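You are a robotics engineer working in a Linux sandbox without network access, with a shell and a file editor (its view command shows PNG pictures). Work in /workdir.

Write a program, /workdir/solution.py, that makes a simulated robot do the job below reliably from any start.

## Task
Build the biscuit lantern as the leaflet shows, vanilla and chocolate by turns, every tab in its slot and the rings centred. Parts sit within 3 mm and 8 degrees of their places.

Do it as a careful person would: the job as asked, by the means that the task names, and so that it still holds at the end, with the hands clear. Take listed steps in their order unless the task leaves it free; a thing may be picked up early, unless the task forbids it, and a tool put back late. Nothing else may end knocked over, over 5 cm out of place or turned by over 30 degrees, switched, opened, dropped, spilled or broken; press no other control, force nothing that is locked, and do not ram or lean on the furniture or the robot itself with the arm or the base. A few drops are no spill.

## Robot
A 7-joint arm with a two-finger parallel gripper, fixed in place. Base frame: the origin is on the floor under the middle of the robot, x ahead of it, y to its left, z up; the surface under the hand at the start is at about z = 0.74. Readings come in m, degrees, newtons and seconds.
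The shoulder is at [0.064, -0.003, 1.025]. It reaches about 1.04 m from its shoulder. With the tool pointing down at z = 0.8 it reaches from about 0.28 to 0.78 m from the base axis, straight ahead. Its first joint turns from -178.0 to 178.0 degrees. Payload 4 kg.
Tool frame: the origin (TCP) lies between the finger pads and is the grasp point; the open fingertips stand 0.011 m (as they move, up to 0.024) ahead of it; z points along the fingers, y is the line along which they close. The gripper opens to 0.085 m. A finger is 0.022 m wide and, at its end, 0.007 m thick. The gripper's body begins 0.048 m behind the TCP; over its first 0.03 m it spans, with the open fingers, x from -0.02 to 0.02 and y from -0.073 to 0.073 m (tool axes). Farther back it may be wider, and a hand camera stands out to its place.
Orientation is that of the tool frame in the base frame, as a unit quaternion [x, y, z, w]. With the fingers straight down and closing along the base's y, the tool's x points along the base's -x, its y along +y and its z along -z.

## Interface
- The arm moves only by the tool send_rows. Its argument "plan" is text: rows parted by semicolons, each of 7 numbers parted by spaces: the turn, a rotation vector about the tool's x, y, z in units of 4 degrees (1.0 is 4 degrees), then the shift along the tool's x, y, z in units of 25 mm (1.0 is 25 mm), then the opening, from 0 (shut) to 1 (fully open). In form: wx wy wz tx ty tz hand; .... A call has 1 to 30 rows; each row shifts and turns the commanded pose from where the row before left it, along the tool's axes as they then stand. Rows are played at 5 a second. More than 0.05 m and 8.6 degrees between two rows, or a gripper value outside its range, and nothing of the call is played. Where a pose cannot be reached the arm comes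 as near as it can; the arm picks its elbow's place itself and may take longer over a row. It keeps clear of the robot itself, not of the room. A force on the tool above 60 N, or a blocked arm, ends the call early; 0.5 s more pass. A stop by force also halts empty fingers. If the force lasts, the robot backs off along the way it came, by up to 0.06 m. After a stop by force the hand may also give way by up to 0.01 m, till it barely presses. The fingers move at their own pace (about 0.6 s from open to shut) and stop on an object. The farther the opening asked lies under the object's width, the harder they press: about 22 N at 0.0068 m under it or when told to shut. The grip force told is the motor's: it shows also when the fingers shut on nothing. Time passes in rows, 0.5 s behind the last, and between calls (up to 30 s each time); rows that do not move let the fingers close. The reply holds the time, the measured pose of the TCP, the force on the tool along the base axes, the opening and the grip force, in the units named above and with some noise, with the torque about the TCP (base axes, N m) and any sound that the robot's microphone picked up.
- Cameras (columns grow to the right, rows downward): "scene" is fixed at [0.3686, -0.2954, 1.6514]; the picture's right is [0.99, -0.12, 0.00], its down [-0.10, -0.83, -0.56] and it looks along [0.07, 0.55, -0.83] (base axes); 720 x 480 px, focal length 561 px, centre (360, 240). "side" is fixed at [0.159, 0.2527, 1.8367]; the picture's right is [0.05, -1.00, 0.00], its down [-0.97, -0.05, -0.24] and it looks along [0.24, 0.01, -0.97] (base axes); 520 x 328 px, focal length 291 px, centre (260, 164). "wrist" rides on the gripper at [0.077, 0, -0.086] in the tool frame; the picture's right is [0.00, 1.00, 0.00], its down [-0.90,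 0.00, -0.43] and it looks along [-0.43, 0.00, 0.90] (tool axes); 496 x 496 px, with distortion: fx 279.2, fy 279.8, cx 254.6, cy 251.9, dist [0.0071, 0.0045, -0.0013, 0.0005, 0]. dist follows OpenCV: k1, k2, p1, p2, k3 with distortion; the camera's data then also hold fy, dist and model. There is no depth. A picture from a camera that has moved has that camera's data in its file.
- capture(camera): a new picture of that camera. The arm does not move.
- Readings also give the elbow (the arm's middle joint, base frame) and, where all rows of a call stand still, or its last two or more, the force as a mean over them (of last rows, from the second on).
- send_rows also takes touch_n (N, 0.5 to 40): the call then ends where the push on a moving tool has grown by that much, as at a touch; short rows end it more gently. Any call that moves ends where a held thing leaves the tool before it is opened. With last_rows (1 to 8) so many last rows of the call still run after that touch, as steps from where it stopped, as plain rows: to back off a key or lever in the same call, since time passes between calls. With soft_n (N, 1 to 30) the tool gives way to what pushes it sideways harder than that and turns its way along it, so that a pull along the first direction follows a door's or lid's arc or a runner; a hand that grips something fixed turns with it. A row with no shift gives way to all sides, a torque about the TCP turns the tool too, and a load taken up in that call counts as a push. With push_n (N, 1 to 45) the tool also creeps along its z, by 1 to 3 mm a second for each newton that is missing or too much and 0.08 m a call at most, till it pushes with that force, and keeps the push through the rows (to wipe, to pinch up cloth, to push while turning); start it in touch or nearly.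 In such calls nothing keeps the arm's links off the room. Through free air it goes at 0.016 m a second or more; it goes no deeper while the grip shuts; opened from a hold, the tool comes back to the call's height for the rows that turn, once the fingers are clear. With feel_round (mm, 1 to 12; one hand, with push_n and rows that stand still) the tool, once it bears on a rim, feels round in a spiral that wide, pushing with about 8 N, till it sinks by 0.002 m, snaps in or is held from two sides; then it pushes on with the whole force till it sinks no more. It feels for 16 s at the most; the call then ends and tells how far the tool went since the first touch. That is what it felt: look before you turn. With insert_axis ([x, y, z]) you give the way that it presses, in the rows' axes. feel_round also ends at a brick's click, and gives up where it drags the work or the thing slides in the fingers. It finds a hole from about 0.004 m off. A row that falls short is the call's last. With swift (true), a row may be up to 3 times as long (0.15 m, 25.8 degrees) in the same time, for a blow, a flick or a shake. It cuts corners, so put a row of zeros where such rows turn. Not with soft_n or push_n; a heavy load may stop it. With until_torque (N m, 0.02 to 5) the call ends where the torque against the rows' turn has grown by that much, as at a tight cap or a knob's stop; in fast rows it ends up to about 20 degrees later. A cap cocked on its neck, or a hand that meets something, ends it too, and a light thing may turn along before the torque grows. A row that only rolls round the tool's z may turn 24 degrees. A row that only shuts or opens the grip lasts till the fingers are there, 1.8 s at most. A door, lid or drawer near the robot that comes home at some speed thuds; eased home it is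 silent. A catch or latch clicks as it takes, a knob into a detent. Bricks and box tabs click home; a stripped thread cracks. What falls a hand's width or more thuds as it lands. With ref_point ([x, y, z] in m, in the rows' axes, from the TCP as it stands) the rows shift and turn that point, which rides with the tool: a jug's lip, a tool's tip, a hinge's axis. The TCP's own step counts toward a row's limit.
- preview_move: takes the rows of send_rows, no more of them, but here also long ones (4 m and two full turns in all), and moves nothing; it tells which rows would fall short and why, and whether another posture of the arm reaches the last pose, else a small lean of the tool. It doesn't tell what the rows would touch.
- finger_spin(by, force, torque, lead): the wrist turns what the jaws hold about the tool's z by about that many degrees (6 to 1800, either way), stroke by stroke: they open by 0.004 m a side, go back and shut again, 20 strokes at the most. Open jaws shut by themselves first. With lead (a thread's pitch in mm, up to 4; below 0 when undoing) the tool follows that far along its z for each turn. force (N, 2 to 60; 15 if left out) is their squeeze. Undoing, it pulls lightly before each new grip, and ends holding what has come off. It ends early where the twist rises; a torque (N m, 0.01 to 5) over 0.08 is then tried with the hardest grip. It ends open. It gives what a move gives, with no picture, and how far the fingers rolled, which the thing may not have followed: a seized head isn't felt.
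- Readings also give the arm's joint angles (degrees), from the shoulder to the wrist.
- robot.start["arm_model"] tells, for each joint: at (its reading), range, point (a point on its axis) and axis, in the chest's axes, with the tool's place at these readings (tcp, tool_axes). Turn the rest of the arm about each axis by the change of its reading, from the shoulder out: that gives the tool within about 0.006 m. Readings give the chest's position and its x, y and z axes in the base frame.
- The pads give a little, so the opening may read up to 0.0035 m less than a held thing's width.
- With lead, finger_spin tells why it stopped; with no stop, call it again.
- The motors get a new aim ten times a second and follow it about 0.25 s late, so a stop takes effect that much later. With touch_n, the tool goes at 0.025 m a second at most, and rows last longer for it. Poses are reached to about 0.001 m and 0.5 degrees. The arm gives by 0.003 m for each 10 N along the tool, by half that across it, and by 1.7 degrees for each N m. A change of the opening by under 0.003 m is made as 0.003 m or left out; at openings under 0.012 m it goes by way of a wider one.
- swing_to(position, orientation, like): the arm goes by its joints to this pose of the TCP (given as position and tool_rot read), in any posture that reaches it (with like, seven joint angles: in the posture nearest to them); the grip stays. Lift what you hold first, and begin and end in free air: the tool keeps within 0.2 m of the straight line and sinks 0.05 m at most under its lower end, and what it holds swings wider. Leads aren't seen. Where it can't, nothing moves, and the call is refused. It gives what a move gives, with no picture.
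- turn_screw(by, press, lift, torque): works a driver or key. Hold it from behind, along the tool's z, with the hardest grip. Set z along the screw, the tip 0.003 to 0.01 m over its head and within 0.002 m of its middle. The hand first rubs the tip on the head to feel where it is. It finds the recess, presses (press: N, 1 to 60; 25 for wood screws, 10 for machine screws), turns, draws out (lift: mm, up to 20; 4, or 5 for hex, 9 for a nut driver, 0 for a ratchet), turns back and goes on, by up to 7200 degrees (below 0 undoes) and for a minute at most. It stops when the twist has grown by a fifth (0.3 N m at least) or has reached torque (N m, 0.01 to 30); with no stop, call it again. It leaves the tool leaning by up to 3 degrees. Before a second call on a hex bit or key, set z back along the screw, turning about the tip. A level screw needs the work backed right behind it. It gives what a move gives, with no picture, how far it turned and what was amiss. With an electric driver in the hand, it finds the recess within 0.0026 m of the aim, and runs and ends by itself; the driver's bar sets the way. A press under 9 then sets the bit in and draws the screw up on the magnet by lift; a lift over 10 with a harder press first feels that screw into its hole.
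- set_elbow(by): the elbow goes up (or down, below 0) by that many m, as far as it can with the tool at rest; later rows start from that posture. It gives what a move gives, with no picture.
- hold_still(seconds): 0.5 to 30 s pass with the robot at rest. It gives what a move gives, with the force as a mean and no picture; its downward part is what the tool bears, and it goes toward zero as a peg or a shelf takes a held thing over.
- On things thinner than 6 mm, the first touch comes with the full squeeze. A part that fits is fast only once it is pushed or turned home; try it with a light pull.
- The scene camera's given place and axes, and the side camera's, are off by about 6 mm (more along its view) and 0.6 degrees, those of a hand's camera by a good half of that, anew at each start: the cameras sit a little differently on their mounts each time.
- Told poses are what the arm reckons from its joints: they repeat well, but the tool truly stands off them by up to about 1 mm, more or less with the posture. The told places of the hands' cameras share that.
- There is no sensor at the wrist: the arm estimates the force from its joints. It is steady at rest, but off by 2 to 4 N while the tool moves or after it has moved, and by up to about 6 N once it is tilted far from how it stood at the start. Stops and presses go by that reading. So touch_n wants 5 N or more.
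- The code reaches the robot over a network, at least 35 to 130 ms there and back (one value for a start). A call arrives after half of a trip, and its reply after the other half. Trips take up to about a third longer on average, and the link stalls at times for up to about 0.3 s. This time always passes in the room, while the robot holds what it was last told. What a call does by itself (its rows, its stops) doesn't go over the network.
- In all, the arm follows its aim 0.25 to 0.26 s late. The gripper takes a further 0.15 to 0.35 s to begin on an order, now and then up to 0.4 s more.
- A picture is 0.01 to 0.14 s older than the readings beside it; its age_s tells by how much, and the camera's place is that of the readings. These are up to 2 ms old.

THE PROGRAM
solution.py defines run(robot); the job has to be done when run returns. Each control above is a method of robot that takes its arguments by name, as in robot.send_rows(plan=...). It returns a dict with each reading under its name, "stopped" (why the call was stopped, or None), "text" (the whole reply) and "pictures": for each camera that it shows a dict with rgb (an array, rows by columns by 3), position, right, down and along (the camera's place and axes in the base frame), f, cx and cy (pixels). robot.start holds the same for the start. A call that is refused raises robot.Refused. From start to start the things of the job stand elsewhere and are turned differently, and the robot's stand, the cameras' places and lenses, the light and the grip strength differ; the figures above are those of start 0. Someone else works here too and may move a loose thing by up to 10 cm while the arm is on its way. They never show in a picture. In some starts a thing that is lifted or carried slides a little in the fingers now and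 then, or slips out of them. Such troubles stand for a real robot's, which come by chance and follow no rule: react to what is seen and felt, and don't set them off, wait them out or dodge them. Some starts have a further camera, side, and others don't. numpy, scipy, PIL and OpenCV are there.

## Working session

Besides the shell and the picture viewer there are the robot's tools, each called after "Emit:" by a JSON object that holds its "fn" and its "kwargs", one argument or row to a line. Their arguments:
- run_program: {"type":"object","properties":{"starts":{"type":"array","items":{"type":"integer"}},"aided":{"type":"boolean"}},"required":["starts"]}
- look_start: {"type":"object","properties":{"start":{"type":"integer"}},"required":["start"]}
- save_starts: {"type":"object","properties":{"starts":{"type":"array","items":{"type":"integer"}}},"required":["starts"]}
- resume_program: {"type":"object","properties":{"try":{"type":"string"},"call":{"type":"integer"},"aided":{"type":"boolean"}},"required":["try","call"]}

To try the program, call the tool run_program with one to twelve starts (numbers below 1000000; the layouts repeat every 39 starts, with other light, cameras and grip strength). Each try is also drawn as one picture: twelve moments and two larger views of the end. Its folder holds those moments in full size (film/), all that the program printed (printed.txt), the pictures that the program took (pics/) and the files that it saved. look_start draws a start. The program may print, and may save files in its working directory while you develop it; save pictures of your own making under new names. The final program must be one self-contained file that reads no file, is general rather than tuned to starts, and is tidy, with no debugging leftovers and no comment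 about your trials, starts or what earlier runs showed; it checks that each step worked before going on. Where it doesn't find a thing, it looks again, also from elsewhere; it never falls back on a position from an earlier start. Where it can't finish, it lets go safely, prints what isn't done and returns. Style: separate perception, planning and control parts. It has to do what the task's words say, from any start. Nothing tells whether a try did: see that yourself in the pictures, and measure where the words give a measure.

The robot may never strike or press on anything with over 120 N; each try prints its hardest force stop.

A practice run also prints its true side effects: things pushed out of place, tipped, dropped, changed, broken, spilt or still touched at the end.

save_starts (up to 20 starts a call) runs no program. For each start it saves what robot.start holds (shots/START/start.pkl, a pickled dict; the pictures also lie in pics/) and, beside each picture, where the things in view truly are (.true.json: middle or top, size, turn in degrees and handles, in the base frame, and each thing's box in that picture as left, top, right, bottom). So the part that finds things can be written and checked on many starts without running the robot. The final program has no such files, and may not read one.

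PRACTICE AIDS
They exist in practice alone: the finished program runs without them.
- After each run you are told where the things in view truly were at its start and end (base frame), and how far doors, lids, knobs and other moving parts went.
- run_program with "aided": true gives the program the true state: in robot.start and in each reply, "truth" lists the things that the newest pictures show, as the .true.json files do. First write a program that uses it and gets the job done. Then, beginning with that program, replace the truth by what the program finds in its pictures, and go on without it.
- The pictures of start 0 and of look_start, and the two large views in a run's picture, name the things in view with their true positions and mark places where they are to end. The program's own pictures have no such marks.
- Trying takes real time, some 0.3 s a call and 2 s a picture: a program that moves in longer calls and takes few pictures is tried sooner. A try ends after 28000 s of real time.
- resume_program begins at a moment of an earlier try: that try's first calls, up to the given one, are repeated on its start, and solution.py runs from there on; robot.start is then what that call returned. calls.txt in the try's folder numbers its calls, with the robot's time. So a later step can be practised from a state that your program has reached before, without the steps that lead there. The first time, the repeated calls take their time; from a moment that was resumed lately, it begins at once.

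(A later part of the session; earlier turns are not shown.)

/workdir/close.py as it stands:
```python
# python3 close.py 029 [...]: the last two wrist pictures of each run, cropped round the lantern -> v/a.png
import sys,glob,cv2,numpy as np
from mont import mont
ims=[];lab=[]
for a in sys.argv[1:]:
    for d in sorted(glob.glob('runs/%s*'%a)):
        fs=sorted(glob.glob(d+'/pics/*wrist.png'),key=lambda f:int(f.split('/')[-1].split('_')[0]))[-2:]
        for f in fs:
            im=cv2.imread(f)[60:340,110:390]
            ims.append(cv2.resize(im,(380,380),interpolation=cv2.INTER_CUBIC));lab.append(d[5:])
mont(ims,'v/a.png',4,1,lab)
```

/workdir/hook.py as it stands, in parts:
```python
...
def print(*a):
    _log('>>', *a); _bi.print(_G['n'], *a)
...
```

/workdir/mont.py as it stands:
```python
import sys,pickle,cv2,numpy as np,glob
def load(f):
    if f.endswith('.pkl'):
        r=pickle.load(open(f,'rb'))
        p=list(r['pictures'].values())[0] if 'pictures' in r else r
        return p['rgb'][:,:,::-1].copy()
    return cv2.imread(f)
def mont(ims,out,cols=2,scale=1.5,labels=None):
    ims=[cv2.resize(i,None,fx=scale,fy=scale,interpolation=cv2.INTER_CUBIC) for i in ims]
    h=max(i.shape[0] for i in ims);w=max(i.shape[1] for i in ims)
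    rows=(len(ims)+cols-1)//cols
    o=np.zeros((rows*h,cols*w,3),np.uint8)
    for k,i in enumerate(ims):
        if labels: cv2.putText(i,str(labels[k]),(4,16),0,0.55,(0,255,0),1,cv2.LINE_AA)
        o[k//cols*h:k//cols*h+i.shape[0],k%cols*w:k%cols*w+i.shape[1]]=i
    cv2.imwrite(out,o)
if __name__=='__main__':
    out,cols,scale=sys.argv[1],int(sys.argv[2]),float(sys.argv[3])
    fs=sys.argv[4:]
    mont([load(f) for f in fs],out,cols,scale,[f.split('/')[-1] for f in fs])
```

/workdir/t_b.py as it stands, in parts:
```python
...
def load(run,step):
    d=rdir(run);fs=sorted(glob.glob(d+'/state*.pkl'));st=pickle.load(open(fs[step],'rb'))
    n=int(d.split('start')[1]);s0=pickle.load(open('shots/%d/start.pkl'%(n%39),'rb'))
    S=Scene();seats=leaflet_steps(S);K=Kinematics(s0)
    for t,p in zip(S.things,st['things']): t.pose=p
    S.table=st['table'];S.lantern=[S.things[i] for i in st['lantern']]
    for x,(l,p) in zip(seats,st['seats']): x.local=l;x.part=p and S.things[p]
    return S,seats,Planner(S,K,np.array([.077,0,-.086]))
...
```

View /workdir/v/a.png

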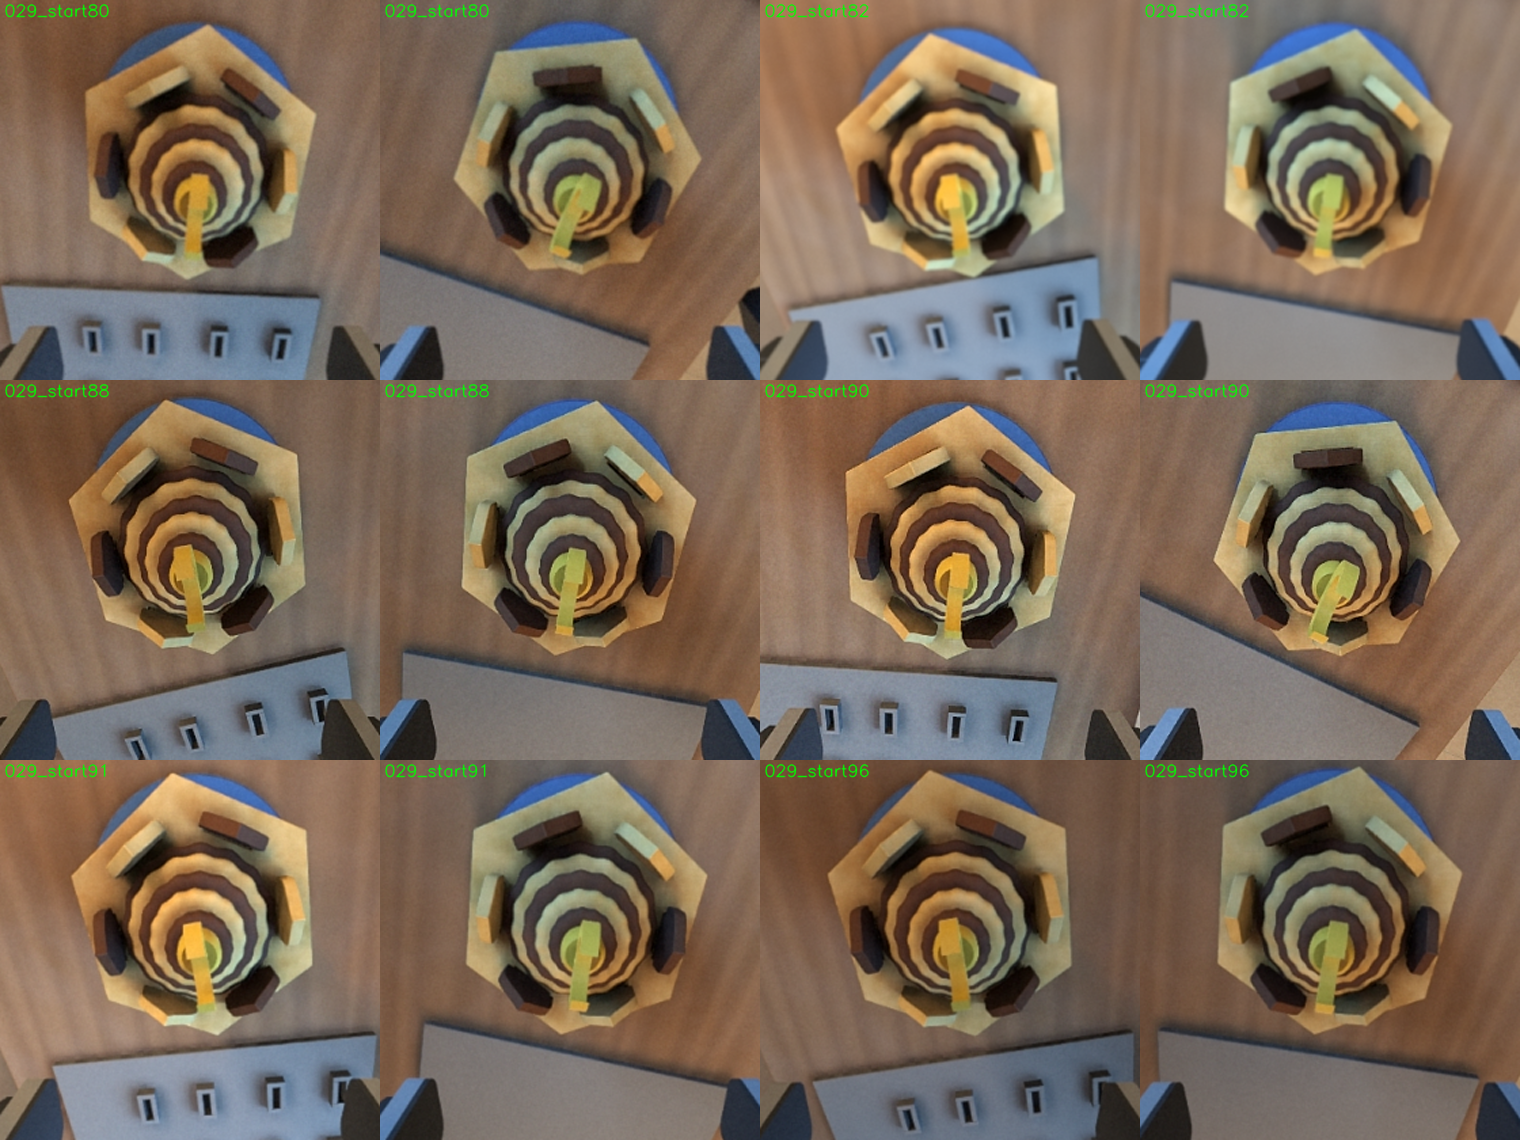

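Emit:
{"fn": "run_program", "kwargs": {
  "starts": [99,106,110,112,116,117,118,120]
}}

```text
start 99: the program ran to its end; ended at 1486 s after 970 calls; force stops 0; side effects: none; picture: runs/030_start99/film.png
truly, at the start (base frame, m): vanilla window biscuit middle [0.53, -0.255, 0.799], turned -90.0 degrees; chocolate leaf biscuit middle [0.395, -0.255, 0.775], turned -90.0 degrees; chocolate window biscuit middle [0.465, -0.255, 0.799], turned -90.0 degrees; vanilla leaf biscuit middle [0.335, -0.255, 0.775], turned -90.0 degrees; vanilla window biscuit middle [0.53, -0.34, 0.799], turned -90.0 degrees; chocolate leaf biscuit middle [0.395, -0.34, 0.775], turned -90.0 degrees; chocolate window biscuit middle [0.465, -0.34, 0.799], turned -90.0 degrees; vanilla leaf biscuit middle [0.335, -0.34, 0.775], turned -90.0 degrees; vanilla window biscuit middle [0.53, -0.425, 0.799], turned -90.0 degrees; chocolate leaf biscuit middle [0.395, -0.425, 0.775], turned -90.0 degrees; chocolate window biscuit middle [0.465, -0.425, 0.799], turned -90.0 degrees; vanilla leaf biscuit middle [0.335, -0.425, 0.775], turned -90.0 degrees; battery candle middle [0.364, -0.155, 0.759], turned 161.0 degrees; roof biscuit middle [0.323, 0.186, 0.757], turned -89.0 degrees; largest ring biscuit middle [0.487, 0.144, 0.755], turned 20.0 degrees; large ring biscuit middle [0.511, 0.319, 0.755], turned -89.0 degrees
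truly, at the end (base frame, m): vanilla window biscuit middle [0.372, -0.05, 0.801], turned -90.0 degrees; chocolate leaf biscuit middle [0.373, -0.05, 0.871], turned -90.0 degrees; chocolate window biscuit middle [0.396, -0.091, 0.801], turned 150.0 degrees; vanilla leaf biscuit middle [0.396, -0.091, 0.871], turned 149.0 degrees; vanilla window biscuit middle [0.444, -0.092, 0.801], turned 30.0 degrees; chocolate leaf biscuit middle [0.444, -0.092, 0.871], turned -150.0 degrees; chocolate window biscuit middle [0.468, -0.05, 0.801], turned -90.0 degrees; vanilla leaf biscuit middle [0.469, -0.05, 0.871], turned -91.0 degrees; vanilla window biscuit middle [0.444, -0.009, 0.801], turned -30.0 degrees; chocolate leaf biscuit middle [0.445, -0.008, 0.871], turned 150.0 degrees; chocolate window biscuit middle [0.396, -0.008, 0.801], turned 30.0 degrees; vanilla leaf biscuit middle [0.397, -0.008, 0.871], turned 30.0 degrees; battery candle middle [0.42, -0.05, 0.776], turned -131.0 degrees; roof biscuit middle [0.421, -0.05, 0.851], turned 90.0 degrees; largest ring biscuit middle [0.421, -0.05, 0.863], turned 22.0 degrees; large ring biscuit middle [0.42, -0.05, 0.874], turned -114.0 degrees

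start 106: the program ran to its end; ended at 1371 s after 945 calls; force stops 0; side effects: none; picture: runs/030_start106/film.png
truly, at the start (base frame, m): vanilla window biscuit middle [0.52, -0.255, 0.799], turned -93.0 degrees; chocolate leaf biscuit middle [0.386, -0.249, 0.775], turned -93.0 degrees; chocolate window biscuit middle [0.455, -0.252, 0.799], turned -93.0 degrees; vanilla leaf biscuit middle [0.326, -0.246, 0.775], turned -93.0 degrees; vanilla window biscuit middle [0.516, -0.34, 0.799], turned -93.0 degrees; chocolate leaf biscuit middle [0.382, -0.334, 0.775], turned -93.0 degrees; chocolate window biscuit middle [0.451, -0.337, 0.799], turned -93.0 degrees; vanilla leaf biscuit middle [0.322, -0.331, 0.775], turned -93.0 degrees; vanilla window biscuit middle [0.512, -0.425, 0.799], turned -93.0 degrees; chocolate leaf biscuit middle [0.378, -0.419, 0.775], turned -93.0 degrees; chocolate window biscuit middle [0.448, -0.422, 0.799], turned -93.0 degrees; vanilla leaf biscuit middle [0.318, -0.416, 0.775], turned -93.0 degrees; battery candle middle [0.386, -0.49, 0.769], turned -76.0 degrees; roof biscuit middle [0.285, 0.203, 0.757], turned -67.0 degrees; largest ring biscuit middle [0.504, 0.168, 0.755], turned -159.0 degrees; large ring biscuit middle [0.525, 0.296, 0.755], turned -71.0 degrees
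truly, at the end (base frame, m): vanilla window biscuit middle [0.373, -0.05, 0.801], turned -90.0 degrees; chocolate leaf biscuit middle [0.372, -0.05, 0.871], turned -90.0 degrees; chocolate window biscuit middle [0.397, -0.092, 0.801], turned 150.0 degrees; vanilla leaf biscuit middle [0.397, -0.008, 0.871], turned 30.0 degrees; vanilla window biscuit middle [0.444, -0.092, 0.801], turned -150.0 degrees; chocolate leaf biscuit middle [0.445, -0.091, 0.871], turned -151.0 degrees; chocolate window biscuit middle [0.468, -0.05, 0.801], turned -90.0 degrees; vanilla leaf biscuit middle [0.397, -0.091, 0.871], turned 150.0 degrees; vanilla window biscuit middle [0.444, -0.008, 0.801], turned -30.0 degrees; chocolate leaf biscuit middle [0.444, -0.008, 0.871], turned 150.0 degrees; chocolate window biscuit middle [0.396, -0.008, 0.801], turned 30.0 degrees; vanilla leaf biscuit middle [0.469, -0.049, 0.871], turned -90.0 degrees; battery candle middle [0.419, -0.05, 0.776], turned -90.0 degrees; roof biscuit middle [0.421, -0.049, 0.851], turned -90.0 degrees; largest ring biscuit middle [0.421, -0.05, 0.863], turned -22.0 degrees; large ring biscuit middle [0.421, -0.05, 0.874], turned -135.0 degrees

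start 110: the program ran to its end; ended at 1335 s after 916 calls; force stops 0; side effects: none; picture: runs/030_start110/film.png
truly, at the start (base frame, m): vanilla window biscuit middle [0.507, -0.124, 0.799], turned -92.0 degrees; chocolate leaf biscuit middle [0.372, -0.12, 0.775], turned -92.0 degrees; chocolate window biscuit middle [0.442, -0.122, 0.799], turned -92.0 degrees; vanilla leaf biscuit middle [0.312, -0.118, 0.775], turned -92.0 degrees; vanilla window biscuit middle [0.505, -0.209, 0.799], turned -92.0 degrees; chocolate leaf biscuit middle [0.37, -0.205, 0.775], turned -92.0 degrees; chocolate window biscuit middle [0.44, -0.207, 0.799], turned -92.0 degrees; vanilla leaf biscuit middle [0.31, -0.203, 0.775], turned -92.0 degrees; vanilla window biscuit middle [0.503, -0.293, 0.799], turned -92.0 degrees; chocolate leaf biscuit middle [0.368, -0.29, 0.775], turned -92.0 degrees; chocolate window biscuit middle [0.438, -0.292, 0.799], turned -92.0 degrees; vanilla leaf biscuit middle [0.308, -0.288, 0.775], turned -92.0 degrees; battery candle middle [0.247, -0.293, 0.774], turned -105.0 degrees; roof biscuit middle [0.339, 0.234, 0.757], turned -172.0 degrees; largest ring biscuit middle [0.501, 0.263, 0.755], turned -91.0 degrees; large ring biscuit middle [0.554, 0.39, 0.755], turned 57.0 degrees
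truly, at the end (base frame, m): vanilla window biscuit middle [0.372, 0.05, 0.801], turned -90.0 degrees; chocolate leaf biscuit middle [0.444, 0.092, 0.871], turned -30.0 degrees; chocolate window biscuit middle [0.396, 0.008, 0.801], turned 150.0 degrees; vanilla leaf biscuit middle [0.396, 0.092, 0.871], turned 30.0 degrees; vanilla window biscuit middle [0.444, 0.008, 0.801], turned -150.0 degrees; chocolate leaf biscuit middle [0.444, 0.009, 0.871], turned -150.0 degrees; chocolate window biscuit middle [0.469, 0.051, 0.801], turned 90.0 degrees; vanilla leaf biscuit middle [0.468, 0.051, 0.871], turned -90.0 degrees; vanilla window biscuit middle [0.444, 0.092, 0.801], turned 150.0 degrees; chocolate leaf biscuit middle [0.373, 0.05, 0.871], turned -89.0 degrees; chocolate window biscuit middle [0.395, 0.092, 0.801], turned 30.0 degrees; vanilla leaf biscuit middle [0.396, 0.009, 0.871], turned -30.0 degrees; battery candle middle [0.42, 0.051, 0.776], turned -85.0 degrees; roof biscuit middle [0.42, 0.05, 0.851], turned -150.0 degrees; largest ring biscuit middle [0.42, 0.05, 0.863], turned 0.0 degrees; large ring biscuit middle [0.42, 0.05, 0.874], turned 113.0 degrees

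start 112: the program ran to its end; ended at 1485 s after 1017 calls; force stops 0; side effects: none; picture: runs/030_start112/film.png
truly, at the start (base frame, m): vanilla window biscuit middle [0.661, 0.301, 0.799], turned -45.0 degrees; chocolate leaf biscuit middle [0.566, 0.205, 0.775], turned -45.0 degrees; chocolate window biscuit middle [0.615, 0.255, 0.799], turned -45.0 degrees; vanilla leaf biscuit middle [0.523, 0.163, 0.775], turned -45.0 degrees; vanilla window biscuit middle [0.721, 0.24, 0.799], turned -45.0 degrees; chocolate leaf biscuit middle [0.626, 0.145, 0.775], turned -45.0 degrees; chocolate window biscuit middle [0.675, 0.194, 0.799], turned -45.0 degrees; vanilla leaf biscuit middle [0.583, 0.103, 0.775], turned -45.0 degrees; vanilla window biscuit middle [0.781, 0.18, 0.799], turned -45.0 degrees; chocolate leaf biscuit middle [0.686, 0.085, 0.775], turned -45.0 degrees; chocolate window biscuit middle [0.735, 0.134, 0.799], turned -45.0 degrees; vanilla leaf biscuit middle [0.643, 0.042, 0.775], turned -45.0 degrees; battery candle middle [0.405, 0.142, 0.769], turned -69.0 degrees; roof biscuit middle [0.158, 0.437, 0.757], turned -66.0 degrees; largest ring biscuit middle [0.391, 0.534, 0.755], turned -153.0 degrees; large ring biscuit middle [0.282, 0.667, 0.755], turned 52.0 degrees
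truly, at the end (base frame, m): vanilla window biscuit middle [0.404, 0.333, 0.801], turned -45.0 degrees; chocolate leaf biscuit middle [0.405, 0.334, 0.871], turned -45.0 degrees; chocolate window biscuit middle [0.451, 0.322, 0.801], turned -165.0 degrees; vanilla leaf biscuit middle [0.473, 0.401, 0.871], turned -45.0 degrees; vanilla window biscuit middle [0.485, 0.356, 0.801], turned -105.0 degrees; chocolate leaf biscuit middle [0.485, 0.355, 0.871], turned -105.0 degrees; chocolate window biscuit middle [0.473, 0.402, 0.801], turned 135.0 degrees; vanilla leaf biscuit middle [0.392, 0.38, 0.871], turned 75.0 degrees; vanilla window biscuit middle [0.426, 0.414, 0.801], turned 15.0 degrees; chocolate leaf biscuit middle [0.426, 0.414, 0.871], turned 15.0 degrees; chocolate window biscuit middle [0.392, 0.38, 0.801], turned -105.0 degrees; vanilla leaf biscuit middle [0.451, 0.321, 0.871], turned -165.0 degrees; battery candle middle [0.437, 0.367, 0.776], turned 68.0 degrees; roof biscuit middle [0.439, 0.367, 0.851], turned -105.0 degrees; largest ring biscuit middle [0.438, 0.367, 0.863], turned 135.0 degrees; large ring biscuit middle [0.438, 0.367, 0.874], turned 90.0 degrees
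Trying again: the small ring was not where it was seen.
Trying again: the fingers did not get hold of the small ring.
Trying again: the fingers did not get hold of the small ring.
Trying again: the fingers did not get hold of the small ring.

start 116: the program ran to its end; ended at 1413 s after 967 calls; force stops 0; side effects: none; picture: runs/030_start116/film.png
truly, at the start (base frame, m): vanilla window biscuit middle [0.57, -0.077, 0.799], turned -86.0 degrees; chocolate leaf biscuit middle [0.436, -0.088, 0.775], turned -86.0 degrees; chocolate window biscuit middle [0.506, -0.082, 0.799], turned -86.0 degrees; vanilla leaf biscuit middle [0.376, -0.092, 0.775], turned -86.0 degrees; vanilla window biscuit middle [0.577, -0.162, 0.799], turned -86.0 degrees; chocolate leaf biscuit middle [0.442, -0.172, 0.775], turned -86.0 degrees; chocolate window biscuit middle [0.512, -0.167, 0.799], turned -86.0 degrees; vanilla leaf biscuit middle [0.383, -0.177, 0.775], turned -86.0 degrees; vanilla window biscuit middle [0.584, -0.247, 0.799], turned -86.0 degrees; chocolate leaf biscuit middle [0.449, -0.257, 0.775], turned -86.0 degrees; chocolate window biscuit middle [0.519, -0.252, 0.799], turned -86.0 degrees; vanilla leaf biscuit middle [0.389, -0.262, 0.775], turned -86.0 degrees; battery candle middle [0.319, -0.104, 0.774], turned -129.0 degrees; roof biscuit middle [0.333, 0.322, 0.757], turned 3.0 degrees; largest ring biscuit middle [0.557, 0.276, 0.755], turned -102.0 degrees; large ring biscuit middle [0.554, 0.43, 0.755], turned 99.0 degrees
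truly, at the end (base frame, m): vanilla window biscuit middle [0.422, 0.1, 0.801], turned -90.0 degrees; chocolate leaf biscuit middle [0.422, 0.1, 0.871], turned -90.0 degrees; chocolate window biscuit middle [0.446, 0.058, 0.801], turned 150.0 degrees; vanilla leaf biscuit middle [0.446, 0.142, 0.871], turned 30.0 degrees; vanilla window biscuit middle [0.494, 0.058, 0.801], turned -150.0 degrees; chocolate leaf biscuit middle [0.494, 0.058, 0.871], turned 30.0 degrees; chocolate window biscuit middle [0.518, 0.1, 0.801], turned 90.0 degrees; vanilla leaf biscuit middle [0.519, 0.101, 0.871], turned -90.0 degrees; vanilla window biscuit middle [0.494, 0.142, 0.801], turned 150.0 degrees; chocolate leaf biscuit middle [0.494, 0.142, 0.871], turned -30.0 degrees; chocolate window biscuit middle [0.445, 0.142, 0.801], turned -150.0 degrees; vanilla leaf biscuit middle [0.446, 0.058, 0.871], turned -30.0 degrees; battery candle middle [0.47, 0.101, 0.776], turned 157.0 degrees; roof biscuit middle [0.47, 0.1, 0.851], turned 150.0 degrees; largest ring biscuit middle [0.47, 0.1, 0.863], turned 180.0 degrees; large ring biscuit middle [0.469, 0.1, 0.874], turned 180.0 degrees
Trying again: the largest ring was not where it was seen.

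start 117: the program ran to its end; ended at 1502 s after 1014 calls; force stops 0; side effects: none; picture: runs/030_start117/film.png
truly, at the start (base frame, m): vanilla window biscuit middle [0.626, 0.265, 0.799], turned -45.0 degrees; chocolate leaf biscuit middle [0.53, 0.17, 0.775], turned -45.0 degrees; chocolate window biscuit middle [0.58, 0.219, 0.799], turned -45.0 degrees; vanilla leaf biscuit middle [0.488, 0.127, 0.775], turned -45.0 degrees; vanilla window biscuit middle [0.686, 0.205, 0.799], turned -45.0 degrees; chocolate leaf biscuit middle [0.59, 0.11, 0.775], turned -45.0 degrees; chocolate window biscuit middle [0.64, 0.159, 0.799], turned -45.0 degrees; vanilla leaf biscuit middle [0.548, 0.067, 0.775], turned -45.0 degrees; vanilla window biscuit middle [0.746, 0.145, 0.799], turned -45.0 degrees; chocolate leaf biscuit middle [0.651, 0.049, 0.775], turned -45.0 degrees; chocolate window biscuit middle [0.7, 0.099, 0.799], turned -45.0 degrees; vanilla leaf biscuit middle [0.608, 0.007, 0.775], turned -45.0 degrees; battery candle middle [0.345, 0.131, 0.758], turned 56.0 degrees; roof biscuit middle [0.114, 0.375, 0.757], turned -54.0 degrees; largest ring biscuit middle [0.343, 0.518, 0.755], turned -74.0 degrees; large ring biscuit middle [0.263, 0.631, 0.755], turned -133.0 degrees
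truly, at the end (base frame, m): vanilla window biscuit middle [0.369, 0.299, 0.801], turned -45.0 degrees; chocolate leaf biscuit middle [0.37, 0.3, 0.871], turned -45.0 degrees; chocolate window biscuit middle [0.415, 0.286, 0.801], turned -165.0 degrees; vanilla leaf biscuit middle [0.416, 0.287, 0.871], turned -166.0 degrees; vanilla window biscuit middle [0.45, 0.32, 0.801], turned -105.0 degrees; chocolate leaf biscuit middle [0.391, 0.38, 0.871], turned 15.0 degrees; chocolate window biscuit middle [0.438, 0.366, 0.801], turned 135.0 degrees; vanilla leaf biscuit middle [0.437, 0.367, 0.871], turned -46.0 degrees; vanilla window biscuit middle [0.391, 0.379, 0.801], turned 15.0 degrees; chocolate leaf biscuit middle [0.45, 0.32, 0.871], turned -105.0 degrees; chocolate window biscuit middle [0.357, 0.345, 0.801], turned 75.0 degrees; vanilla leaf biscuit middle [0.358, 0.346, 0.871], turned 75.0 degrees; battery candle middle [0.402, 0.332, 0.776], turned -78.0 degrees; roof biscuit middle [0.404, 0.333, 0.851], turned 75.0 degrees; largest ring biscuit middle [0.404, 0.333, 0.863], turned -44.0 degrees; large ring biscuit middle [0.403, 0.333, 0.874], turned -158.0 degrees

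start 118: the program ran to its end; ended at 1340 s after 912 calls; force stops 0; side effects: none; picture: runs/030_start118/film.png
truly, at the start (base frame, m): vanilla window biscuit middle [0.631, 0.335, 0.799], turned -48.0 degrees; chocolate leaf biscuit middle [0.531, 0.244, 0.775], turned -48.0 degrees; chocolate window biscuit middle [0.583, 0.291, 0.799], turned -48.0 degrees; vanilla leaf biscuit middle [0.487, 0.203, 0.775], turned -48.0 degrees; vanilla window biscuit middle [0.688, 0.272, 0.799], turned -48.0 degrees; chocolate leaf biscuit middle [0.589, 0.181, 0.775], turned -48.0 degrees; chocolate window biscuit middle [0.64, 0.228, 0.799], turned -48.0 degrees; vanilla leaf biscuit middle [0.544, 0.14, 0.775], turned -48.0 degrees; vanilla window biscuit middle [0.745, 0.21, 0.799], turned -48.0 degrees; chocolate leaf biscuit middle [0.646, 0.118, 0.775], turned -48.0 degrees; chocolate window biscuit middle [0.698, 0.166, 0.799], turned -48.0 degrees; vanilla leaf biscuit middle [0.602, 0.078, 0.775], turned -48.0 degrees; battery candle middle [0.428, 0.158, 0.774], turned -169.0 degrees; roof biscuit middle [0.162, 0.512, 0.757], turned -49.0 degrees; largest ring biscuit middle [0.319, 0.613, 0.755], turned -49.0 degrees; large ring biscuit middle [0.223, 0.75, 0.755], turned 117.0 degrees
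truly, at the end (base frame, m): vanilla window biscuit middle [0.369, 0.369, 0.801], turned -46.0 degrees; chocolate leaf biscuit middle [0.37, 0.37, 0.871], turned -45.0 degrees; chocolate window biscuit middle [0.415, 0.356, 0.801], turned -165.0 degrees; vanilla leaf biscuit middle [0.416, 0.358, 0.871], turned -165.0 degrees; vanilla window biscuit middle [0.449, 0.39, 0.801], turned -105.0 degrees; chocolate leaf biscuit middle [0.45, 0.391, 0.871], turned -105.0 degrees; chocolate window biscuit middle [0.437, 0.438, 0.801], turned -45.0 degrees; vanilla leaf biscuit middle [0.437, 0.437, 0.871], turned -45.0 degrees; vanilla window biscuit middle [0.39, 0.449, 0.801], turned -165.0 degrees; chocolate leaf biscuit middle [0.39, 0.449, 0.871], turned -165.0 degrees; chocolate window biscuit middle [0.357, 0.415, 0.801], turned -105.0 degrees; vanilla leaf biscuit middle [0.357, 0.416, 0.871], turned 75.0 degrees; battery candle middle [0.403, 0.404, 0.776], turned -123.0 degrees; roof biscuit middle [0.403, 0.404, 0.851], turned 15.0 degrees; largest ring biscuit middle [0.403, 0.403, 0.863], turned -113.0 degrees; large ring biscuit middle [0.403, 0.404, 0.874], turned 0.0 degrees

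start 120: the program ran to its end; ended at 1638 s after 1013 calls; force stops 0; side effects: none; picture: runs/030_start120/film.png
truly, at the start (base frame, m): vanilla window biscuit middle [0.555, 0.336, 0.799], turned -45.0 degrees; chocolate leaf biscuit middle [0.46, 0.24, 0.775], turned -45.0 degrees; chocolate window biscuit middle [0.509, 0.29, 0.799], turned -45.0 degrees; vanilla leaf biscuit middle [0.417, 0.198, 0.775], turned -45.0 degrees; vanilla window biscuit middle [0.615, 0.276, 0.799], turned -45.0 degrees; chocolate leaf biscuit middle [0.52, 0.18, 0.775], turned -45.0 degrees; chocolate window biscuit middle [0.569, 0.23, 0.799], turned -45.0 degrees; vanilla leaf biscuit middle [0.477, 0.138, 0.775], turned -45.0 degrees; vanilla window biscuit middle [0.675, 0.216, 0.799], turned -45.0 degrees; chocolate leaf biscuit middle [0.58, 0.12, 0.775], turned -45.0 degrees; chocolate window biscuit middle [0.629, 0.17, 0.799], turned -45.0 degrees; vanilla leaf biscuit middle [0.537, 0.078, 0.775], turned -45.0 degrees; battery candle middle [0.518, 0.025, 0.774], turned -86.0 degrees; roof biscuit middle [0.064, 0.502, 0.757], turned 30.0 degrees; largest ring biscuit middle [0.294, 0.6, 0.755], turned -102.0 degrees; large ring biscuit middle [0.186, 0.772, 0.753], turned -71.0 degrees
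truly, at the end (base frame, m): vanilla window biscuit middle [0.298, 0.369, 0.801], turned -46.0 degrees; chocolate leaf biscuit middle [0.298, 0.369, 0.871], turned -45.0 degrees; chocolate window biscuit middle [0.345, 0.357, 0.801], turned -165.0 degrees; vanilla leaf biscuit middle [0.345, 0.357, 0.871], turned 15.0 degrees; vanilla window biscuit middle [0.379, 0.39, 0.801], turned -105.0 degrees; chocolate leaf biscuit middle [0.378, 0.39, 0.871], turned -105.0 degrees; chocolate window biscuit middle [0.366, 0.437, 0.801], turned 135.0 degrees; vanilla leaf biscuit middle [0.367, 0.437, 0.871], turned -45.0 degrees; vanilla window biscuit middle [0.32, 0.45, 0.801], turned -165.0 degrees; chocolate leaf biscuit middle [0.32, 0.45, 0.871], turned 15.0 degrees; chocolate window biscuit middle [0.285, 0.415, 0.801], turned -105.0 degrees; vanilla leaf biscuit middle [0.286, 0.416, 0.871], turned 75.0 degrees; battery candle middle [0.334, 0.403, 0.776], turned -53.0 degrees; roof biscuit middle [0.332, 0.403, 0.851], turned 15.0 degrees; largest ring biscuit middle [0.332, 0.403, 0.863], turned -180.0 degrees; large ring biscuit middle [0.333, 0.403, 0.874], turned 180.0 degrees
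Trying again: the large ring was not where it was seen.
Trying again: the small ring lies otherwise than it seemed.
Trying again: the finial slipped out of the fingers.
```

```bash
cd /workdir; sed -i 's/(380,380)/(340,340)/' close.py; python3 close.py 030
```

```text
(no output)
```

View /workdir/v/a.png

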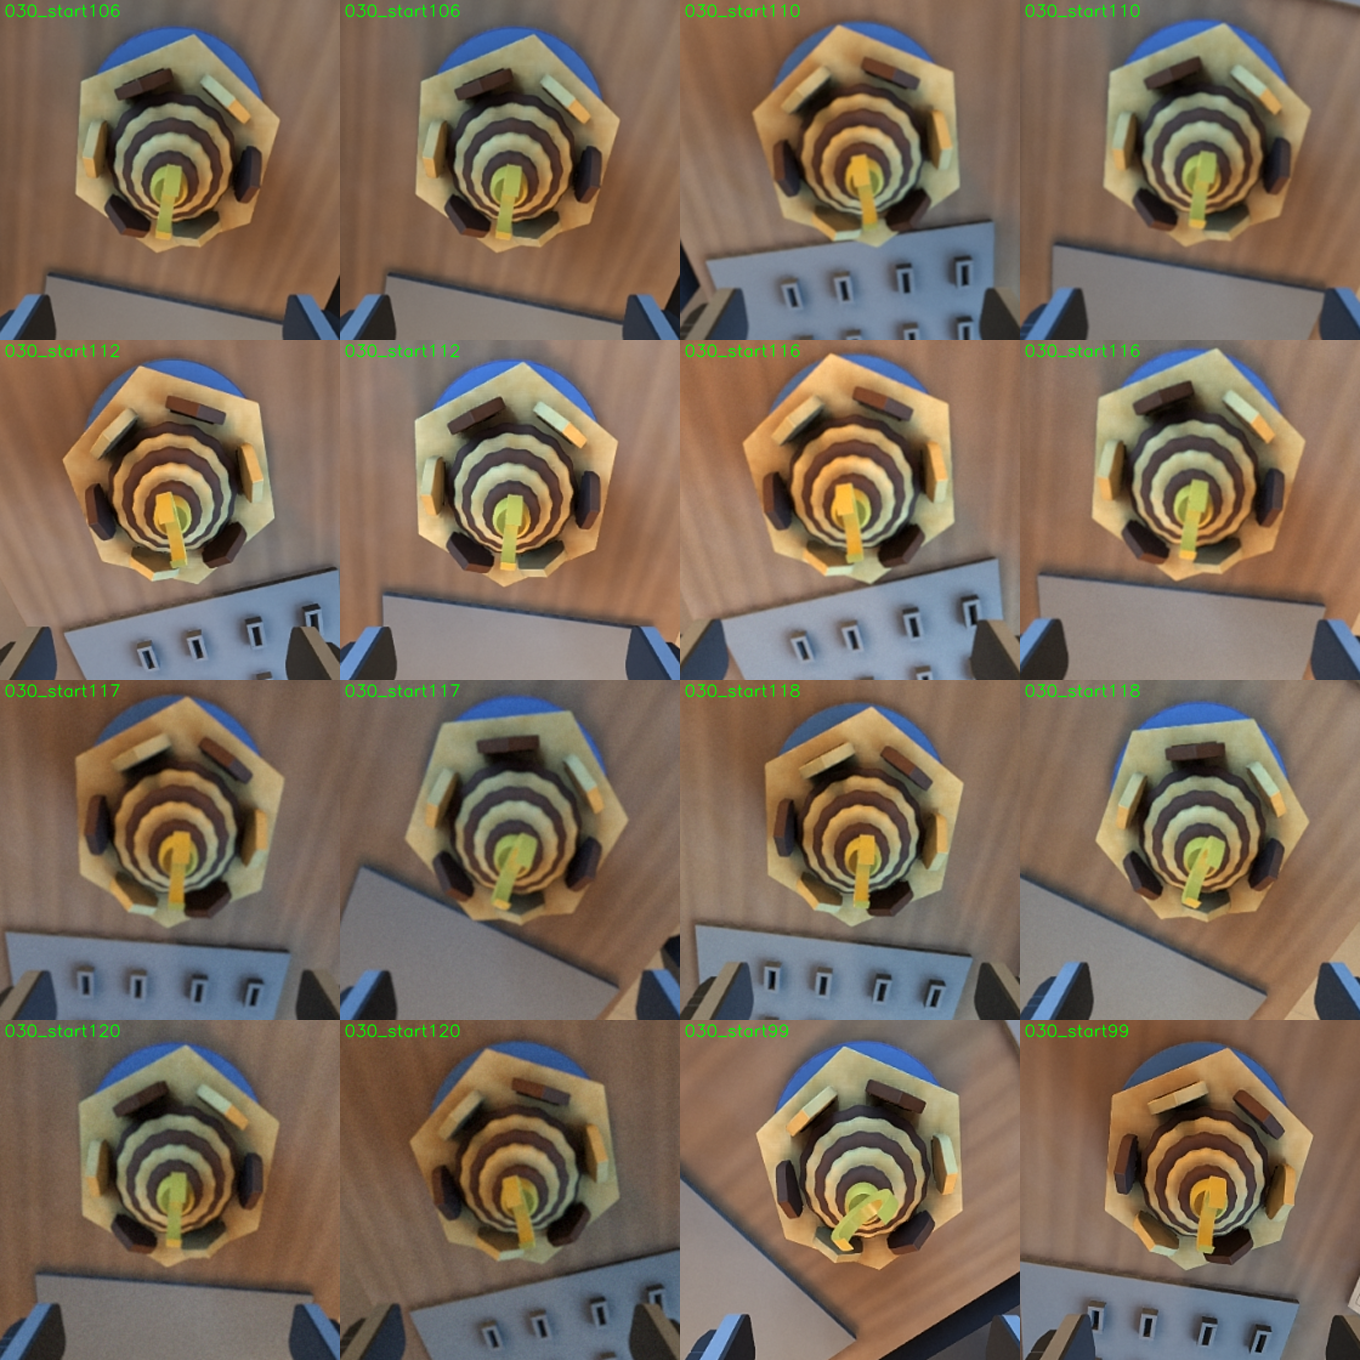

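```bash
cd /workdir; cat runs/030_start112/printed.txt | head; head -3 runs/030_start112/calls.txt | cut -c1-200; cat sm.sh; cat fin.py | head -30; ls *.py *.sh; python3 - <<'EOF'
import json,glob
for f in sorted(glob.glob('runs/030_start112/pics/*wrist.json'),key=lambda f:int(f.split('/')[-1].split('_')[0])):
    j=json.load(open(f)); n=int(f.split('/')[-1].split('_')[0])
    if 500<n<800: print(n,[round(x,3) for x in j['position']],[round(x,2) for x in j['along']])
EOF
```

```text
Trying again: the small ring was not where it was seen.
Trying again: the fingers did not get hold of the small ring.
Trying again: the fingers did not get hold of the small ring.
Trying again: the fingers did not get hold of the small ring.
1 0.1 s capture
2 0.2 s capture
3 2.4 s swing_to
#!/bin/bash
# short story of a run
for d in "$@"; do for f in runs/$d*/log.txt; do echo "== $f"; grep -E ">>|BARE|DETOUR|HOP|END|thud|crack|Traceback|Error" $f | cut -c1-170 | uniq -f2 -c | sed 's/^ *//' ; done; done
import sys,glob,re,numpy as np
for a in sys.argv[1:]:
  for d in sorted(glob.glob('runs/%s*'%a)):
    L=open(d+'/log.txt').read().split('\n');last={}
    for l in L:
        m=re.search(r'seated (\w+ ring|finial|roof|candle) (\w+) .*?\[(.*?)\]',l)
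        if m: last[m[1]]=(m[2],np.array(m[3].split(),float))
    print(d[5:],' '.join('%s %s %.1f'%(k.split()[0],v[0][0],np.hypot(*v[1][:2]))+(' y%.0f t%.0f'%(v[1][5],np.hypot(*v[1][3:5])) if k=='finial' else '') for k,v in last.items()))
close.py
dev.py
ed.py
ends.py
exp1.py
exp2.py
exp3.py
exp4.py
exp5.py
exp6.py
exp7.py
exp8.py
fin.py
final_029.py
hook.py
kin.py
lib0.py
lint.py
mk.sh
mont.py
pf.py
sm.sh
solution.py
sv.py
t_a.py
t_b.py
t_cal.py
t_col.py
t_d.py
t_f.py
t_h.py
t_h2.py
t_l.py
t_m.py
t_m2.py
t_p.py
t_r.py
t_r2.py
t_ring.py
t_s.py
t_sh2.py
t_sh3.py
t_shapes.py
t_tr.py
truth.py
541 [0.468, 0.437, 0.998] [-0.17, -0.4, -0.9]
544 [0.467, 0.436, 0.977] [-0.16, -0.39, -0.91]
549 [0.466, 0.435, 1.017] [-0.16, -0.39, -0.91]
552 [0.062, 0.598, 0.947] [0.43, -0.05, -0.9]
554 [0.068, 0.642, 0.9] [0.43, -0.05, -0.9]
585 [0.492, 0.42, 1.012] [-0.3, -0.3, -0.9]
588 [0.493, 0.421, 0.991] [-0.3, -0.3, -0.9]
593 [0.493, 0.421, 1.03] [-0.31, -0.31, -0.9]
597 [0.1, 0.483, 0.958] [-0.23, -0.1, -0.97]
599 [0.093, 0.519, 0.909] [-0.3, -0.05, -0.95]
603 [0.08, 0.541, 1.016] [-0.33, -0.28, -0.9]
605 [-0.001, 0.494, 1.015] [0.41, 0.15, -0.9]
607 [0.129, 0.44, 0.994] [-0.5, 0.41, -0.76]
610 [0.121, 0.53, 0.94] [-0.14, -0.41, -0.9]
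612 [0.078, 0.545, 0.893] [-0.14, -0.41, -0.9]
620 [-0.033, 0.452, 0.941] [0.41, -0.13, -0.9]
622 [-0.019, 0.495, 0.892] [0.41, -0.14, -0.9]
629 [-0.021, 0.519, 0.94] [0.2, -0.39, -0.9]
631 [0.019, 0.539, 0.892] [0.2, -0.39, -0.9]
638 [0.102, 0.545, 0.941] [-0.39, -0.19, -0.9]
640 [0.122, 0.506, 0.893] [-0.38, -0.2, -0.9]
672 [0.492, 0.42, 1.027] [-0.3, -0.3, -0.9]
675 [0.493, 0.421, 1.004] [-0.3, -0.3, -0.9]
680 [0.491, 0.42, 1.045] [-0.3, -0.3, -0.91]
684 [0.149, 0.623, 0.952] [0.21, -0.38, -0.9]
686 [0.184, 0.64, 0.903] [0.24, -0.36, -0.9]
710 [0.492, 0.421, 1.039] [-0.3, -0.31, -0.9]
713 [0.492, 0.421, 1.017] [-0.3, -0.3, -0.9]
718 [0.492, 0.42, 1.056] [-0.3, -0.3, -0.9]
721 [0.474, 0.396, 1.081] [-0.33, -0.27, -0.9]
724 [0.394, 0.383, 1.081] [0.41, -0.15, -0.9]
727 [0.585, 0.286, 0.967] [-0.31, -0.3, -0.9]
729 [0.616, 0.255, 0.918] [-0.31, -0.3, -0.9]
766 [0.455, 0.383, 1.01] [-0.3, -0.3, -0.9]
769 [0.454, 0.381, 0.984] [-0.29, -0.29, -0.91]
772 [0.454, 0.382, 0.974] [-0.29, -0.29, -0.91]
775 [0.453, 0.381, 1.016] [-0.29, -0.29, -0.91]
779 [0.669, 0.131, 0.967] [-0.3, -0.3, -0.91]
781 [0.701, 0.1, 0.919] [-0.3, -0.3, -0.9]
```

```bash
cd /workdir; P=runs/030_start112/pics; python3 mont.py v/a.png 4 0.7 $P/597_wrist.png $P/599_wrist.png $P/605_wrist.png $P/610_wrist.png $P/612_wrist.png $P/620_wrist.png $P/622_wrist.png $P/631_wrist.png $P/638_wrist.png $P/640_wrist.png $P/672_wrist.png $P/680_wrist.png; sed -n 575,615p runs/030_start112/calls.txt | cut -c1-100 | tr '\n' '|'
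```

```text
575 878.1 s swing_to|576 878.1 s capture|577 879.2 s send_rows|578 882.2 s send_rows|579 883.0 s send_rows|580 884.4 s send_rows|581 887.7 s send_rows|582 891.3 s swing_to|583 891.4 s capture|584 892.8 s swing_to|585 892.8 s capture|586 893.9 s send_rows|587 897.0 s send_rows|588 897.8 s send_rows|589 899.2 s send_rows|590 902.4 s send_rows|591 907.9 s swing_to|592 907.9 s capture|593 909.4 s swing_to|594 909.5 s capture|595 910.6 s send_rows|596 913.5 s send_rows|597 914.7 s send_rows|598 915.9 s send_rows|599 916.9 s send_rows|600 918.0 s send_rows|601 919.2 s send_rows|602 920.4 s send_rows|603 921.6 s send_rows|604 922.8 s send_rows|605 924.0 s send_rows|606 925.2 s send_rows|607 926.4 s send_rows|608 927.5 s send_rows|609 928.6 s hold_still|610 929.7 s hold_still|611 930.9 s send_rows|612 931.9 s send_rows|613 933.0 s send_rows|614 934.2 s send_rows|615 935.3 s hold_still|
```

View /workdir/v/a.png

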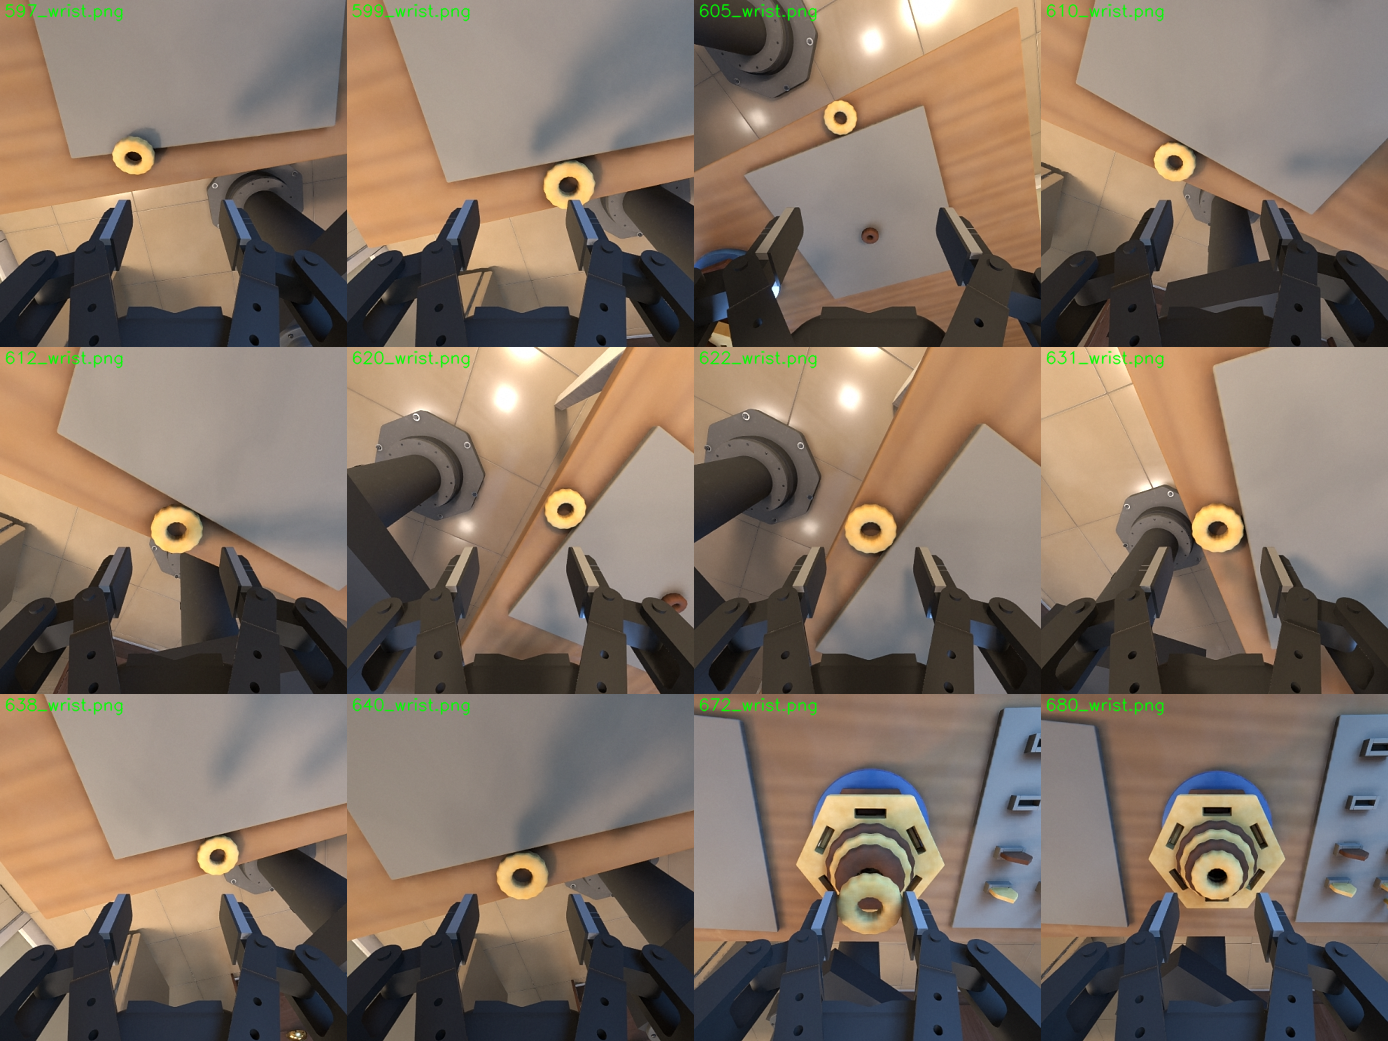

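```bash
cd /workdir; python3 - <<'EOF'
import json,glob,cv2
from mont import mont
fs=sorted(glob.glob('runs/030_start120/pics/*wrist.png'),key=lambda f:int(f.split('/')[-1].split('_')[0]))[-36:]
fs=fs[:20]+fs[20:36:4]
mont([cv2.imread(f) for f in fs],'v/a.png',6,0.5,[f.split('/')[-1][:4] for f in fs])
EOF
grep -h "slipped" runs/0[12]*/log.txt | wc -l; for f in runs/0[12]*/log.txt; do if grep -q slipped $f && ! grep -q INJECT $f; then echo $f $(grep slipped $f | cut -c1-70|head -3); fi; done
```

```text
36
runs/018_start11/log.txt 543 950 >> Trying again: the finial slipped out of the fingers. 710 1283 >> Trying again: the smallest ring slipped out of the fingers
runs/021_start35/log.txt 347 575 >> Trying again: the roof slipped out of the fingers.
runs/025_start65/log.txt 162 297 >> Trying again: the vanilla window slipped out of the finger 240 444 >> Trying again: the chocolate window slipped out of the fing
runs/025_start74/log.txt 353 585 >> Trying again: the roof slipped out of the fingers. 509 825 >> Trying again: the large ring slipped out of the fingers.
runs/026_start70/log.txt 584 878 >> Trying again: the small ring slipped out of the fingers.
runs/028_start97/log.txt 349 541 >> Trying again: the roof slipped out of the fingers.
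```

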